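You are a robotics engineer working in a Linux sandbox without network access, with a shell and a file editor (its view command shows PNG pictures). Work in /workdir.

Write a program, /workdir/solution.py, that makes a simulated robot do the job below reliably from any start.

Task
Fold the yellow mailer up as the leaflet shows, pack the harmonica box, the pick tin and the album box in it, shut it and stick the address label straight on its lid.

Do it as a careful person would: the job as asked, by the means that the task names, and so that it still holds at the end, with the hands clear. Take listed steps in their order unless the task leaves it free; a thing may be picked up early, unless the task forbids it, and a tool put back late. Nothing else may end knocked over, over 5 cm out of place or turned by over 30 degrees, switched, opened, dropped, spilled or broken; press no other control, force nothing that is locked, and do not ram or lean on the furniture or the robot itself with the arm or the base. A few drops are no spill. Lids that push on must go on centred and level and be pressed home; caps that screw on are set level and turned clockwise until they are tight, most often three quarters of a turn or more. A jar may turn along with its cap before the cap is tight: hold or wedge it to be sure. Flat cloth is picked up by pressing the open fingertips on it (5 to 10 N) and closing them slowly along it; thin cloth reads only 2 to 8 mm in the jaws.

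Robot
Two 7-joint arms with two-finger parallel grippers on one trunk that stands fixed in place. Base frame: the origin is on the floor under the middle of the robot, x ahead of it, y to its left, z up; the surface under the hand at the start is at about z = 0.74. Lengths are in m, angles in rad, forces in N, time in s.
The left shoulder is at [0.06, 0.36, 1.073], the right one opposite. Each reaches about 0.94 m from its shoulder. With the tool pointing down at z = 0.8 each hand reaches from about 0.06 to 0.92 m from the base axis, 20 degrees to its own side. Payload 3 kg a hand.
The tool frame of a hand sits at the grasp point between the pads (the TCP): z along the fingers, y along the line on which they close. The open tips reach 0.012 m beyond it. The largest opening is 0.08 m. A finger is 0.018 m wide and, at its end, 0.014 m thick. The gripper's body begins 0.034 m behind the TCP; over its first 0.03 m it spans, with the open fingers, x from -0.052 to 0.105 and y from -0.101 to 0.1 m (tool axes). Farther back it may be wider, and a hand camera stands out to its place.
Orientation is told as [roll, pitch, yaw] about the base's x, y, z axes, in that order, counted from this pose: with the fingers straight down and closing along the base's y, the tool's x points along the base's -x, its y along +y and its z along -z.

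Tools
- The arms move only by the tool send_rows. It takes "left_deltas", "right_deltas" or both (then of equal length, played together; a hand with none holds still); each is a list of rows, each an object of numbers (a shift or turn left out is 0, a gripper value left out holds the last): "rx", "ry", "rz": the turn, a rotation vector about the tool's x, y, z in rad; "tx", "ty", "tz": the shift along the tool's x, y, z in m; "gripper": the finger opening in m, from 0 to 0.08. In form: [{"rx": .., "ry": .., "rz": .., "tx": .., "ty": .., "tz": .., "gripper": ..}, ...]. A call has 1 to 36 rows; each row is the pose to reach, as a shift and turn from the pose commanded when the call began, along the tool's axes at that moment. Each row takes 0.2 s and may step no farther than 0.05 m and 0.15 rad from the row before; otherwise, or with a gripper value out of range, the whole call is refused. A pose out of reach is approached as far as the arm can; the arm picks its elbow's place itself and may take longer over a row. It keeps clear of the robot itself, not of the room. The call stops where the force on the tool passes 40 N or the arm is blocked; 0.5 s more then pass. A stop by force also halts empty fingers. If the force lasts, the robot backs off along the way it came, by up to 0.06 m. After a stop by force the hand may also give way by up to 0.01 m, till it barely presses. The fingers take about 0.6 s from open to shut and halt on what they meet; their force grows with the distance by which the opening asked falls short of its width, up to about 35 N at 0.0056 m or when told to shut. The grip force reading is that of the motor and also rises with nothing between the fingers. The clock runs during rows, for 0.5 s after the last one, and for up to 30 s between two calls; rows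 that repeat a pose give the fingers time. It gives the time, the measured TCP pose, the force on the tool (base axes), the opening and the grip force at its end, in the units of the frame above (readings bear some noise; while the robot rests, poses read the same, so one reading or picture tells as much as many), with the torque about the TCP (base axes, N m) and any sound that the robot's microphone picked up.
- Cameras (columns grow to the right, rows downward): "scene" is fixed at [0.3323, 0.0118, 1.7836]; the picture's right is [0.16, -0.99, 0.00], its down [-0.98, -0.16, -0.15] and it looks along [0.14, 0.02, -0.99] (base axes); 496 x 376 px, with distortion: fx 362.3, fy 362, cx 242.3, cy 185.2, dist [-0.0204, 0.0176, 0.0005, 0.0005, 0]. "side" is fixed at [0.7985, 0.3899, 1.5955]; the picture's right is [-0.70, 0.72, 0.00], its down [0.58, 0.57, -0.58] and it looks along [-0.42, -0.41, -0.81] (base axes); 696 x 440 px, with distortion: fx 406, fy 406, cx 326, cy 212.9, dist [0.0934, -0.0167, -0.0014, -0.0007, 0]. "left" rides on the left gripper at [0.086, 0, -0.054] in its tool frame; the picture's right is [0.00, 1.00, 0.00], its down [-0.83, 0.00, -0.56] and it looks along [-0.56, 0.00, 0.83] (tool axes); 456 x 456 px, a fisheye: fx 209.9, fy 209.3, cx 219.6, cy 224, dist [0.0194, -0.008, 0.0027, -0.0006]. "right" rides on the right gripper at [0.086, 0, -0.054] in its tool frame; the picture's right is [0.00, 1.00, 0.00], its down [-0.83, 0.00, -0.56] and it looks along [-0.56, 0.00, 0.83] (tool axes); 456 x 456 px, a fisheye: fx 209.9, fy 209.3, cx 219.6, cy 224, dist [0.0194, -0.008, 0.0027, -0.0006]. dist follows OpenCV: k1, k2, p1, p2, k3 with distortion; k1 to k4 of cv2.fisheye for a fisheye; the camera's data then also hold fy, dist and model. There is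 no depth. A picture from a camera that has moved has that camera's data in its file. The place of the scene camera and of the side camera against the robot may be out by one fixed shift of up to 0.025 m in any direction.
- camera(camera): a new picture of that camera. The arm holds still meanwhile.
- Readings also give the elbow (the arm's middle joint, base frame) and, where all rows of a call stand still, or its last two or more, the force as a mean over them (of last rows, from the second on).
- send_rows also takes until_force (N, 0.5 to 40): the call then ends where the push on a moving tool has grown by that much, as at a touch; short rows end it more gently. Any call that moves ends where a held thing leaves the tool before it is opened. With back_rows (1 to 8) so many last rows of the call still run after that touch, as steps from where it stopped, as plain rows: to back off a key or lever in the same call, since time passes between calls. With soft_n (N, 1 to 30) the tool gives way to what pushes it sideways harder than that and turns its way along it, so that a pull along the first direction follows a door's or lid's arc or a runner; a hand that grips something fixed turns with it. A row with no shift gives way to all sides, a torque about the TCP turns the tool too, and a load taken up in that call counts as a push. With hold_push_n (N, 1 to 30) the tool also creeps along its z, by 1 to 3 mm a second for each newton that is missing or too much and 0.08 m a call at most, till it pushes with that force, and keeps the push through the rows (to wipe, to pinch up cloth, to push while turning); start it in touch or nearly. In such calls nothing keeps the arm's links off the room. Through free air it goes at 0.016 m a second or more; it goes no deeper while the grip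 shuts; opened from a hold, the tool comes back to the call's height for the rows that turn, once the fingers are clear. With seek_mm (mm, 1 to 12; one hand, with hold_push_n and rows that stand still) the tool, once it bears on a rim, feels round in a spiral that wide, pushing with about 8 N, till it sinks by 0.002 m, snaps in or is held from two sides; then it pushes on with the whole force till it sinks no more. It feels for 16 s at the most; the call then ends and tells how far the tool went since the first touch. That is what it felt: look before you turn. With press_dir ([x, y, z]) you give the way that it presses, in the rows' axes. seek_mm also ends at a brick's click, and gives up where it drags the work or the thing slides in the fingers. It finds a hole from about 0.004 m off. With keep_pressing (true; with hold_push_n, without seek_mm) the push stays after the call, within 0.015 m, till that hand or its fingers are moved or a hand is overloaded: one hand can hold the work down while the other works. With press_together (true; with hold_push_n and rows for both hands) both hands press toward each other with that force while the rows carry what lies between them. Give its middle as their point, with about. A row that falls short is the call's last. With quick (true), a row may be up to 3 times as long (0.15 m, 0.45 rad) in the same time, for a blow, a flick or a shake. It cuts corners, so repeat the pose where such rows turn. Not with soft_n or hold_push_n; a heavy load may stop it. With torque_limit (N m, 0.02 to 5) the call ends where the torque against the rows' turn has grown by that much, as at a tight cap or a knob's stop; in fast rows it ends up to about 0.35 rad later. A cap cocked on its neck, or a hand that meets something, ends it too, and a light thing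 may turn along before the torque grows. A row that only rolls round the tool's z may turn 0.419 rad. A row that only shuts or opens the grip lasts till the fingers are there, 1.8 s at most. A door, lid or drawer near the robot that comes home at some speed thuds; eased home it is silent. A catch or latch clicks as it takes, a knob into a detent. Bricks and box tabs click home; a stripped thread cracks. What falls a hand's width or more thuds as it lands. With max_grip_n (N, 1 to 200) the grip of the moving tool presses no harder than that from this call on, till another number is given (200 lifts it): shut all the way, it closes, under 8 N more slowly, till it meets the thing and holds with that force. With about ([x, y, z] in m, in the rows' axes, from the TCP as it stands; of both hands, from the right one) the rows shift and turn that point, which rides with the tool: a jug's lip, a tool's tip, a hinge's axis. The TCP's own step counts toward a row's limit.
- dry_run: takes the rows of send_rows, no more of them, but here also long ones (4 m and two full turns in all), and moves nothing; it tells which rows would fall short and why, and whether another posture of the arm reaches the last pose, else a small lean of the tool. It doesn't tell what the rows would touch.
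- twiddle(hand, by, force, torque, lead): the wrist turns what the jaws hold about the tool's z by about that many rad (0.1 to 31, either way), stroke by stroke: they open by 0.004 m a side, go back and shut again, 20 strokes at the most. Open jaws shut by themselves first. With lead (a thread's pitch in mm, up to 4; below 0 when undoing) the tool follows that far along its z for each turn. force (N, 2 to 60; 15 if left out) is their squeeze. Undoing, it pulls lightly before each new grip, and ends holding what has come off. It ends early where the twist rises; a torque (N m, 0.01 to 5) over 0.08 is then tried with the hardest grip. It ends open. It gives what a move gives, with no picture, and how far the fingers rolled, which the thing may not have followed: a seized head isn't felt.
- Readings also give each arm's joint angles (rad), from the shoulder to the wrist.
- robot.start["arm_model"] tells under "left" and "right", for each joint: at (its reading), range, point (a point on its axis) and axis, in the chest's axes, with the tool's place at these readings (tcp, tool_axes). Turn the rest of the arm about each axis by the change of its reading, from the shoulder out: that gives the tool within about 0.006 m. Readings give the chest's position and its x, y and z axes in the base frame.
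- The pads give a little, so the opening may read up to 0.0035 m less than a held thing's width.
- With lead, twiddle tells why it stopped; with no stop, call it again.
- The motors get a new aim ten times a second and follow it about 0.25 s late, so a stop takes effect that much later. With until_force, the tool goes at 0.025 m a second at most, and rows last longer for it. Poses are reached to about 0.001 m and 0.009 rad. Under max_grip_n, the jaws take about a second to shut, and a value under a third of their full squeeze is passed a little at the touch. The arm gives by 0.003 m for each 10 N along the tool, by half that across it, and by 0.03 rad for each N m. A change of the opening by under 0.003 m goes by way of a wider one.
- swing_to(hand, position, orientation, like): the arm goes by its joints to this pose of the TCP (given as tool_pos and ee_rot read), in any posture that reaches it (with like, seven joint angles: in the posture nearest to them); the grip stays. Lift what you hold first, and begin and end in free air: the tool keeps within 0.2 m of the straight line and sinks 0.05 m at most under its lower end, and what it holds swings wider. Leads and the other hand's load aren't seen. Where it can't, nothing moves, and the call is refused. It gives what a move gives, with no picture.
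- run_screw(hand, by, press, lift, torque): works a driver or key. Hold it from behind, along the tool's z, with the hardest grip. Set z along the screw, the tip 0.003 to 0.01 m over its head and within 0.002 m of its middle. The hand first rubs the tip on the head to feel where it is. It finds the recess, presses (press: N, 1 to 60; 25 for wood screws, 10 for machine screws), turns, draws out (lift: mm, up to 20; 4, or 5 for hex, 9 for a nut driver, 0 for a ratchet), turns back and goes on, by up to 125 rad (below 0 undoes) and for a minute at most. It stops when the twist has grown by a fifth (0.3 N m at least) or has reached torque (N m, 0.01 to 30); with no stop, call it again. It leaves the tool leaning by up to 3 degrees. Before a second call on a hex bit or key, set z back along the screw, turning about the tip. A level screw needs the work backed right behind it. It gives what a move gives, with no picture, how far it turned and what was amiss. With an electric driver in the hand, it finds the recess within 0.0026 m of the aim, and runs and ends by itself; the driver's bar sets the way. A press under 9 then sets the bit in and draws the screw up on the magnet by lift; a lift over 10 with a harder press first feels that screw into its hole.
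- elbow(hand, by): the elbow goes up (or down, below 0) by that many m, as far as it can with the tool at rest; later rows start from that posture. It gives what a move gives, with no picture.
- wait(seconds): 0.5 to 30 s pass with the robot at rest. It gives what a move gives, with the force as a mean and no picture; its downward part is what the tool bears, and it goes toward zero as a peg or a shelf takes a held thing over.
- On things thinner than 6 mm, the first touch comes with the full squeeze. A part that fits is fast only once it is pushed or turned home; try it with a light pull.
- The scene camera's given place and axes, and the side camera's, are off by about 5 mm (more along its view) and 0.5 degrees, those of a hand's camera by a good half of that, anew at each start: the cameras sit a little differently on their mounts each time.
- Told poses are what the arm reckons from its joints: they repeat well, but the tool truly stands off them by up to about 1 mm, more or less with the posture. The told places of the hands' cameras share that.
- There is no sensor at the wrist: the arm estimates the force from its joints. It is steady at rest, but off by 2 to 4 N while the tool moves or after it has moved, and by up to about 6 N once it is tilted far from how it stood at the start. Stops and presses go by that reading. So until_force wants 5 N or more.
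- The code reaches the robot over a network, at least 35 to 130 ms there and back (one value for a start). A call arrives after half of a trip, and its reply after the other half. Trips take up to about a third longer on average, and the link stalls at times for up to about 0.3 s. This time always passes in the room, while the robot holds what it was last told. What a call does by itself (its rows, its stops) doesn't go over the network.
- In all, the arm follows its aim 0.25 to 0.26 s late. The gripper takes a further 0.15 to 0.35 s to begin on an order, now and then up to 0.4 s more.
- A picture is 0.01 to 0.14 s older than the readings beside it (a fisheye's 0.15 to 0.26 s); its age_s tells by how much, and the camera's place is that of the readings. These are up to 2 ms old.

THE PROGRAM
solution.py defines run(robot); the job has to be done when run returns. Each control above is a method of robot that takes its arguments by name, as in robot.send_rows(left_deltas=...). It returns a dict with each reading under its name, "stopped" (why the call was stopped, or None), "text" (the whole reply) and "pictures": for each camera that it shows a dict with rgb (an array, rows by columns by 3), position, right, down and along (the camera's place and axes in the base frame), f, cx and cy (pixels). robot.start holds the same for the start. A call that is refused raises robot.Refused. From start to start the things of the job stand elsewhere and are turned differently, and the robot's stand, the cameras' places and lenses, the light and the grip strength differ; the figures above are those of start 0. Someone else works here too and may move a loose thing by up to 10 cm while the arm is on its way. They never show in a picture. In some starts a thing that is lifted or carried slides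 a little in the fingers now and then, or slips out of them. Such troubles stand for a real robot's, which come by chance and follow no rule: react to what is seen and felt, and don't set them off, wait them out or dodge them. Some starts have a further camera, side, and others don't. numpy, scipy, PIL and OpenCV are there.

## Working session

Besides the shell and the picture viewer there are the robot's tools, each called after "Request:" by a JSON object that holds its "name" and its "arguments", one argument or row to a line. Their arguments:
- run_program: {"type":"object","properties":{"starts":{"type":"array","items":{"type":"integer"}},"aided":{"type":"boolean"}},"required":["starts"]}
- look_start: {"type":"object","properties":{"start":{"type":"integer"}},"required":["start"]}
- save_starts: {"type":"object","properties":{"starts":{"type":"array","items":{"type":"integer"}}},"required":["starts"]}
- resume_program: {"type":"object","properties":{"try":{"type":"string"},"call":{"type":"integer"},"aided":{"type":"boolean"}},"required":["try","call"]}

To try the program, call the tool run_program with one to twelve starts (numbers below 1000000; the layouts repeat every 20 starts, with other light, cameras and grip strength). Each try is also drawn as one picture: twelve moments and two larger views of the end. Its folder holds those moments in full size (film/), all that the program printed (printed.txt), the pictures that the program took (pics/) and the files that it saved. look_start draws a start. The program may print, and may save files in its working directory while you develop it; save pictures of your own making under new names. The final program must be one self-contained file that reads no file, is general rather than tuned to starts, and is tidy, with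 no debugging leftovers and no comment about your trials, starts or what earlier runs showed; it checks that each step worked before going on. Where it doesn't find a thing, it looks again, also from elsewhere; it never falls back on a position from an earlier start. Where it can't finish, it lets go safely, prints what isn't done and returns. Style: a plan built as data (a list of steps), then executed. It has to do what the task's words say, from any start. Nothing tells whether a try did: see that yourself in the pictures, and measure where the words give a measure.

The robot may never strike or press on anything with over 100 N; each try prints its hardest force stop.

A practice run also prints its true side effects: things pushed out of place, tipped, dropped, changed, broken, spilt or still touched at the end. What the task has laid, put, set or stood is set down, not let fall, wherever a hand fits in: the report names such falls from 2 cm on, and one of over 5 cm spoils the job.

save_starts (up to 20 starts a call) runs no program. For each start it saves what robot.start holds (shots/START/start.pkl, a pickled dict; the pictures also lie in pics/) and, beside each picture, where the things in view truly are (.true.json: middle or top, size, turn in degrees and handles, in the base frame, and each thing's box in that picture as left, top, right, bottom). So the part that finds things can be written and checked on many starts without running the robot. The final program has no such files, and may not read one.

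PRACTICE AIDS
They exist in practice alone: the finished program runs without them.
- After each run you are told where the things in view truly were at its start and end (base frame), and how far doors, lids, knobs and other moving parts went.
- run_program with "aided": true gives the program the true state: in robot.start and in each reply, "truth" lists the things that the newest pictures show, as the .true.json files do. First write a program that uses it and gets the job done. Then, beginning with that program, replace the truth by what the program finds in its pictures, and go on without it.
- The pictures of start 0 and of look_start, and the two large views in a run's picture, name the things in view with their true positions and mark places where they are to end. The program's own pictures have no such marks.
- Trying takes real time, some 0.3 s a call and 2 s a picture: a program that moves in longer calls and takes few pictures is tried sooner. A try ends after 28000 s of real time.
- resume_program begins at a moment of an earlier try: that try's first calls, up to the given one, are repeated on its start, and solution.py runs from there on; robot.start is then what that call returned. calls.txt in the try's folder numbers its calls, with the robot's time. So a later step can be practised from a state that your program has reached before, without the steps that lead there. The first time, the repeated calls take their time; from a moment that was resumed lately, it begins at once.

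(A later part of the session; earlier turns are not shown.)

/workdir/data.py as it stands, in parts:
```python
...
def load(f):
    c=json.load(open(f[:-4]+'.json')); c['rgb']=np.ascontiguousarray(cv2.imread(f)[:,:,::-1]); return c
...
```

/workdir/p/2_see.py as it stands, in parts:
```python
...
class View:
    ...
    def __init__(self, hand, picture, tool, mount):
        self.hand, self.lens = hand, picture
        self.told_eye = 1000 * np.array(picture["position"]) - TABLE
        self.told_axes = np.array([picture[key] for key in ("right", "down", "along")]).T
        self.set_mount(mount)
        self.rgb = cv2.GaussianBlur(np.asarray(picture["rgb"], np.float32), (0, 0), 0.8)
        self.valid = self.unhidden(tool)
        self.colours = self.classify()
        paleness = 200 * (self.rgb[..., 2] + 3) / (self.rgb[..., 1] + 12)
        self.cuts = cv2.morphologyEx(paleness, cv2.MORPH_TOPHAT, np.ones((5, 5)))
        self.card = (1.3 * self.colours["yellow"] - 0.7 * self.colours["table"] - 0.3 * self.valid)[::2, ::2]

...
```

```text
truly, parts that move: yellow mailer right inner wall turns from 90 (shut) to 0 (open) degrees: -0 at the start, -0 to 103.2 on the way, 89.8 at the end; yellow mailer left lid wing turns from 90 (shut) to 0 (open) degrees: 0 at the start, 0 to 165.5 on the way, 96.4 at the end; yellow mailer right wall top turns from 90 (shut) to 0 (open) degrees: -0 at the start, -0.6 to 90 on the way, 89.6 at the end; yellow mailer left back ear turns from 90 (shut) to 0 (open) degrees: 0 at the start, -7.3 to 145.4 on the way, 89.5 at the end; yellow mailer right back ear turns from 90 (shut) to 0 (open) degrees: -0 at the start, -7.3 to 144.5 on the way, 89.5 at the end; yellow mailer right outer wall turns from 90 (shut) to 0 (open) degrees: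 0 at the start, -0.6 to 90.4 on the way, 89.6 at the end; yellow mailer left inner wall turns from 90 (shut) to 0 (open) degrees: 0 at the start, 0 to 121.9 on the way, 92 at the end; yellow mailer left wall top turns from 90 (shut) to 0 (open) degrees: 0 at the start, 0 to 88.9 on the way, 87.3 at the end
pack the pick tin: the pick tin is not in the jaws
The mailer is folded, packed, shut and labelled.

start 917: the program ran to its end; ended at 1225 s after 516 calls; force stops 0; side effects: none; picture: runs/054_start917/film.png
truly, at the start (base frame, m): yellow mailer middle [0.448, 0.053, 0.741], turned -112.0 degrees; harmonica box middle [0.428, -0.271, 0.75], turned -15.0 degrees; yellow mailer inside top [0.452, 0.052, 0.743], turned -112.0 degrees; pick tin middle [0.285, -0.248, 0.748], turned 53.0 degrees; album box middle [0.563, -0.213, 0.748], turned 16.0 degrees; address label middle [0.601, 0.265, 0.815], turned -59.0 degrees; label feeder middle [0.634, 0.285, 0.777], turned -59.0 degrees; yellow mailer left back ear middle [0.574, 0.121, 0.741], turned to 0.0 degrees (shut 90.0, open 0.0); yellow mailer left wall top middle [0.51, 0.204, 0.741], turned to 0.0 degrees (shut 90.0, open 0.0); yellow mailer left inner wall middle [0.524, 0.24, 0.741], turned to 0.0 degrees (shut 90.0, open 0.0); yellow mailer left outer wall middle [0.495, 0.168, 0.741], turned to -0.0 degrees (shut 90.0, open 0.0); yellow mailer left lid wing middle [0.656, 0.081, 0.741], turned to 0.0 degrees (shut 90.0, open 0.0); yellow mailer back wall middle [0.534, 0.019, 0.741], turned to -0.0 degrees (shut 90.0, open 0.0); yellow mailer lid middle [0.618, -0.015, 0.741], turned to -0.0 degrees (shut 90.0, open 0.0); yellow mailer left front ear middle [0.406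, 0.189, 0.741], turned to -0.0 degrees (shut 90.0, open 0.0); yellow mailer right inner wall middle [0.373, -0.133, 0.741], turned to 0.0 degrees (shut 90.0, open 0.0)
truly, at the end (base frame, m): yellow mailer middle [0.449, -0.077, 0.741], turned -179.0 degrees; harmonica box middle [0.448, -0.082, 0.769], turned 1.0 degrees; yellow mailer inside top [0.449, -0.081, 0.743], turned -179.0 degrees; pick tin middle [0.425, -0.078, 0.751], turned 91.0 degrees; album box middle [0.475, -0.078, 0.751], turned 91.0 degrees; address label middle [0.429, -0.073, 0.812], turned -178.0 degrees; yellow mailer right wall top middle [0.364, -0.079, 0.813], turned to 88.9 degrees (shut 90.0, open 0.0); yellow mailer lid middle [0.449, -0.078, 0.81], turned to 91.9 degrees (shut 90.0, open 0.0); yellow mailer front wall middle [0.448, -0.021, 0.777], turned to 89.9 degrees (shut 90.0, open 0.0); yellow mailer tuck flap middle [0.448, -0.024, 0.776], turned to 87.7 degrees (shut 90.0, open 0.0); yellow mailer right front ear middle [0.363, -0.048, 0.776], turned to 89.5 degrees (shut 90.0, open 0.0); yellow mailer left wall top middle [0.534, -0.076, 0.813], turned to 86.7 degrees (shut 90.0, open 0.0); yellow mailer right lid wing middle [0.376, -0.081, 0.784], turned to 97.6 degrees (shut 90.0, open 0.0); yellow mailer right inner wall middle [0.368, -0.079, 0.778], turned to 90.5 degrees (shut 90.0, open 0.0); yellow mailer right outer wall middle [0.361, -0.079, 0.777], turned to 89.6 degrees (shut 90.0, open 0.0); yellow mailer back wall middle [0.45, -0.133, 0.777], turned to 90.5 degrees (shut 90.0, open 0.0)
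truly, parts that move: yellow mailer left back ear turns from 90 (shut) to 0 (open) degrees: 0 at the start, -9.5 to 145.8 on the way, 89.5 at the end; yellow mailer left wall top turns from 90 (shut) to 0 (open) degrees: 0 at the start, 0 to 88.3 on the way, 86.7 at the end; yellow mailer left inner wall turns from 90 (shut) to 0 (open) degrees: 0 at the start, 0 to 121.6 on the way, 92.7 at the end; yellow mailer left outer wall turns from 90 (shut) to 0 (open) degrees: -0 at the start, -0 to 90.4 on the way, 89.6 at the end; yellow mailer left lid wing turns from 90 (shut) to 0 (open) degrees: 0 at the start, 0 to 165.8 on the way, 96.8 at the end; yellow mailer back wall turns from 90 (shut) to 0 (open) degrees: -0 at the start, -0 to 140.8 on the way, 90.5 at the end; yellow mailer lid turns from 90 (shut) to 0 (open) degrees: -0 at the start, -88.4 to 92.1 on the way, 91.9 at the end; yellow mailer left front ear turns from 90 (shut) to 0 (open) degrees: -0 at the start, -53.2 to 158.4 on the way, 89.5 at the end
The mailer is folded, packed, shut and labelled.
```

View /workdir/runs/054_start908/film.png

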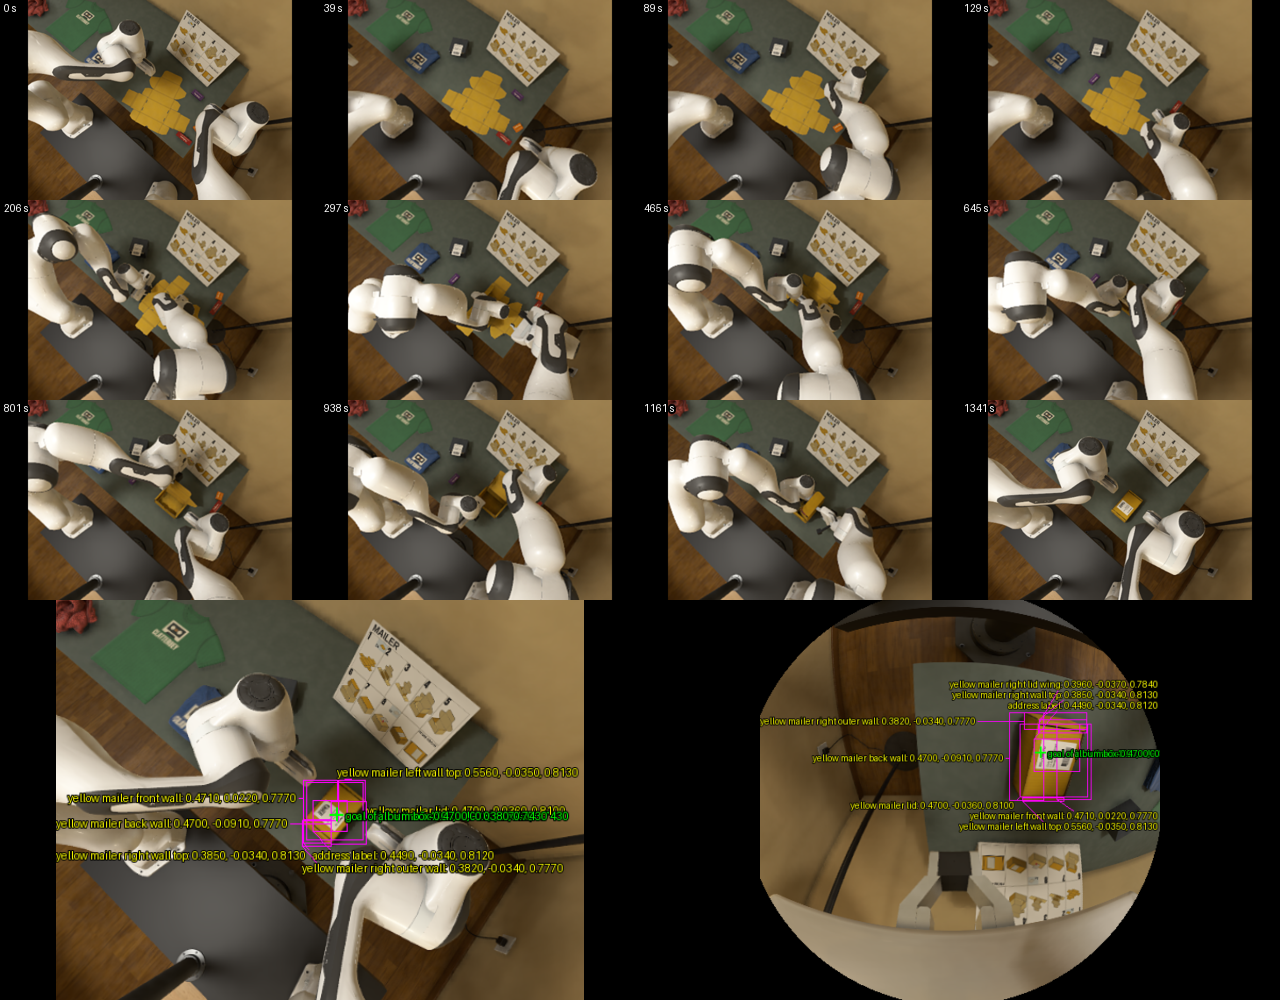

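```bash
cd /workdir && ls runs/054_start908 runs/054_start908/film
```

```text
runs/054_start908:
calls.txt
film
film.png
pics
printed.txt
solution.py

runs/054_start908/film:
00_0s.png
01_39s.png
02_89s.png
03_129s.png
04_206s.png
05_297s.png
06_465s.png
07_645s.png
08_801s.png
09_938s.png
10_1161s.png
11_1341s.png
```

```bash
cd /workdir && for s in 900 908; do ls runs/054_start$s/pics | tail -6; done; cat mont.py; grep -c . runs/054_start*/printed.txt; grep -n -i "thud\|crack" runs/054_start*/calls.txt | head
```

```text
561_right.json
561_right.png
577_left.json
577_left.png
578_right.json
578_right.png
614_right.json
614_right.png
629_left.json
629_left.png
630_right.json
630_right.png
import sys,cv2,numpy as np,glob,os
def mont(files,out,cols=4,h=456,rot=False):
    ims=[]
    for f in files:
        im=cv2.imread(f)
        if rot and ('left' in f or 'right' in f): im=im[::-1,::-1].copy()
        im=cv2.resize(im,(int(im.shape[1]*h/im.shape[0]),h),interpolation=cv2.INTER_CUBIC)
        cv2.putText(im,os.path.basename(f)[:-4],(3,14),0,0.5,(0,255,255),1); ims.append(im)
    w=max(i.shape[1] for i in ims)
    ims=[np.pad(i,((0,0),(0,w-i.shape[1]),(0,0))) for i in ims]
    while len(ims)%cols: ims.append(ims[0]*0)
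    cv2.imwrite(out,np.vstack([np.hstack(ims[i:i+cols]) for i in range(0,len(ims),cols)]))
if __name__=='__main__':
    mont(sys.argv[3:],'/workdir/v/m.png',int(sys.argv[1]),int(sys.argv[2]),True)
runs/054_start900/printed.txt:1
runs/054_start901/printed.txt:1
runs/054_start902/printed.txt:1
runs/054_start903/printed.txt:1
runs/054_start905/printed.txt:1
runs/054_start907/printed.txt:1
runs/054_start908/printed.txt:3
runs/054_start909/printed.txt:2
runs/054_start912/printed.txt:3
runs/054_start914/printed.txt:2
runs/054_start916/printed.txt:2
runs/054_start917/printed.txt:1
```

```bash
cd /workdir && cmp solution.py runs/054_start900/solution.py && echo same; cat p/9_plan.py; mkdir -p bak_054 && cp p/* bak_054/ && cp solution.py bak_054/solution_final.py
```

```text
same

# ---------------------------------------------------------------- the plan

# A step is done when its folds rest between their least and most angles and its check holds.
# The steps that it needs are seen to before each try, since things may have been moved meanwhile.
Step = namedtuple("Step", "name act needs folds check", defaults=[(), {}, None])
Fold = namedtuple("Fold", "usual least most", defaults=[-180, 180])
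TRIES = 8


def mailer_at(name):
    return Step(f"bring the mailer to where its {name} can be worked on", partial(bring_mailer, name=name),
                check=partial(at_station, name=name))


def room_for(name):
    return Step(f"make room to reach the {name}", partial(draw_mailer_away, name=name),
                check=partial(hand_fits, name=name))


ROOM = Step("make room", clear_the_way, check=way_is_clear)
FOR_WALLS, FOR_SIDES, FOR_LID = [ROOM, mailer_at("walls")], [ROOM, mailer_at("sides")], [mailer_at("lid")]
FRONT_UP = Step("raise the front wall", raise_front_wall, FOR_WALLS, {"front": Fold(75, 58, 110)})

PLAN = [
    Step("find the things", survey, check=surveyed),
    FRONT_UP,
    Step("crease the back wall", break_back_crease, [FRONT_UP, *FOR_WALLS],
         {"base": Fold(0), "back": Fold(30, 16, 110), "front": Fold(68)}),
    Step("raise the back wall", raise_back_wall, FOR_WALLS,
         {"back": Fold(78, 66, 100), **dict.fromkeys(("lid", "flap", "left back ear", "right back ear"), Fold(0))}),
    Step("square the front wall", square_front_wall, FOR_WALLS,
         {"front": Fold(92, 85, 110), "left front ear": Fold(-26), "right front ear": Fold(-26)}),
    *[Step(f"fold in the {side} ears", partial(fold_ears, hand=side), FOR_SIDES,
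           {"back": Fold(70), f"{side} front ear": Fold(94, 72, 115), f"{side} back ear": Fold(86, 72, 115)})
      for side in HANDS],
    *[Step(f"roll the {side} side wall", partial(roll_side, hand=side), FOR_SIDES,
           {"back": Fold(84), f"{side} outer": Fold(90, 82, 98), f"{side} top": Fold(90), f"{side} inner": Fold(90)},
           lambda job, side=side: side in job.latched) for side in HANDS],
    *[Step(f"fold in the {side} wing", partial(fold_wing, hand=side), FOR_SIDES, {f"{side} wing": Fold(97, 85, 125)})
      for side in HANDS],
    Step("crease the lid and its flap", bend_lid_back, FOR_SIDES, {"lid": Fold(-48, -64, -35), "flap": Fold(52)}),
    *[Step(f"pack the {name}", partial(pack, name=name), [room_for(name)], check=partial(packed, name=name))
      for name in ITEMS],
    Step("raise the lid", raise_lid, FOR_LID, {"lid": Fold(-6, -20, 20)}),
    Step("shut the lid", shut_lid, FOR_LID, {"lid": Fold(92, 86, 100), "flap": Fold(88, 70)}),
    Step("lay the label on the lid", lay_label, FOR_LID, check=label_on_lid),
    Step("press the label down", press_label, check=labelled),
]


def is_done(job, step):
    return (all(fold.least <= job.fold(name) <= fold.most for name, fold in step.folds.items())
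            and (step.check is None or step.check(job)))


def let_go(job):
    """Set down what the hands hold, ease the jaws and back out; a hand that holds the card goes last."""
    arms = job.arms
    low = [hand for hand in HANDS if arms.aim[hand].point[2] < HIGH]
    for hand in sorted(low, key=arms.pinches_card):
        with suppress(Setback, arms.robot.Refused):
            width = arms.pose(hand).opening
            if width > arms.aim[hand].opening + 25:
                arms.set_down(hand, 4)
            if width > arms.aim[hand].opening + 1:
                arms.grip(hand, min(80, max(30, width + 12)))
            arms.move({hand: shifted(arms.aim[hand], -60 * arms.aim[hand].axes[:, 2])}, 10, max_grip_n=200)


def attempt(job, name, act):
    """Act, and let go if that goes wrong."""
    try:
        act(job)
        return True
    except (Setback, job.arms.robot.Refused) as trouble:
        print(f"{name}: {trouble}")
        let_go(job)
        return False


def carry_out(job, step):
    """Try a step till the pictures show it done."""
    look = partial(Job.look, hoped={name: fold.usual for name, fold in step.folds.items()})
    for _ in range(TRIES):
        if is_done(job, step):
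            return
        for needed in step.needs:
            carry_out(job, needed)
        attempt(job, step.name, step.act)
        need(not surveyed(job) or any(attempt(job, "look", look) for _ in range(2)), "the mailer is lost from sight")
    need(is_done(job, step), f"{TRIES} tries to {step.name} failed")


def run(robot):
    job = Job(robot)
    for number, step in enumerate(PLAN):
        try:
            carry_out(job, step)
        except (Setback, robot.Refused) as trouble:
            let_go(job)
            print(f"Could not {step.name}: {trouble}")
            print("Not done: " + "; ".join(left.name for left in PLAN[number:]))
            return
    print("The mailer is folded, packed, shut and labelled.")
```

```bash
cd /workdir && cat runs/054_start900/pics/578_right.json; echo; cat > /tmp/endview.py <<'EOF'
import json,glob,cv2,numpy as np
ends={900:(.467,-.040,-180),901:(.468,-.036,179),902:(.472,-.129,-179),903:(.466,-.034,180),905:(.471,-.035,180),907:(.455,-.064,180),908:(.470,-.034,180),909:(.469,-.037,180),912:(.469,-.036,-179),914:(.468,-.035,180),916:(.473,-.036,-179),917:(.449,-.077,-179)}
ims=[]
for s,(x,y,yaw) in ends.items():
    row=[]
    for hand in ('left','right'):
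        f=sorted(glob.glob(f'runs/054_start{s}/pics/*_{hand}.png'))[-1]
        c=json.load(open(f[:-4]+'.json')); im=cv2.imread(f)
        u,v=np.meshgrid(np.arange(-110,110)/1000,np.arange(-110,110)/1000)
        P=np.stack([x-v,y-u,np.full(u.shape,.812)],-1)-np.array(c['position'])
        R=np.array([c['right'],c['down'],c['along']]); Q=P@R.T
        K=np.array([[c['f'],0,c['cx']],[0,c.get('fy',c['f']),c['cy']],[0,0,1]])
        p,_=cv2.fisheye.projectPoints(Q.reshape(-1,1,3),np.zeros(3),np.zeros(3),K,np.array(c['dist'],float))
        p=p.reshape(220,220,2).astype(np.float32)
        r=cv2.remap(im,p[...,0],p[...,1],cv2.INTER_CUBIC)
        cv2.putText(r,f'{s} {hand}',(3,12),0,.4,(0,255,255),1); row.append(r)
    ims.append(np.hstack(row))
cv2.imwrite('v/ends054.png',np.vstack([np.hstack(ims[i:i+3]) for i in range(0,12,3)]))
EOF
python /tmp/endview.py
```

```text
{"position": [0.331, -0.2512, 1.126], "right": [-0.0016, 1.0, 0.0026], "down": [0.8265, -0.0002, 0.563], "along": [0.563, 0.0031, -0.8265], "f": 209.9, "cx": 219.6, "cy": 224.0, "fy": 209.3, "dist": [0.0194, -0.008, 0.0027, -0.0006], "model": "fisheye", "age_s": 0.178}
```

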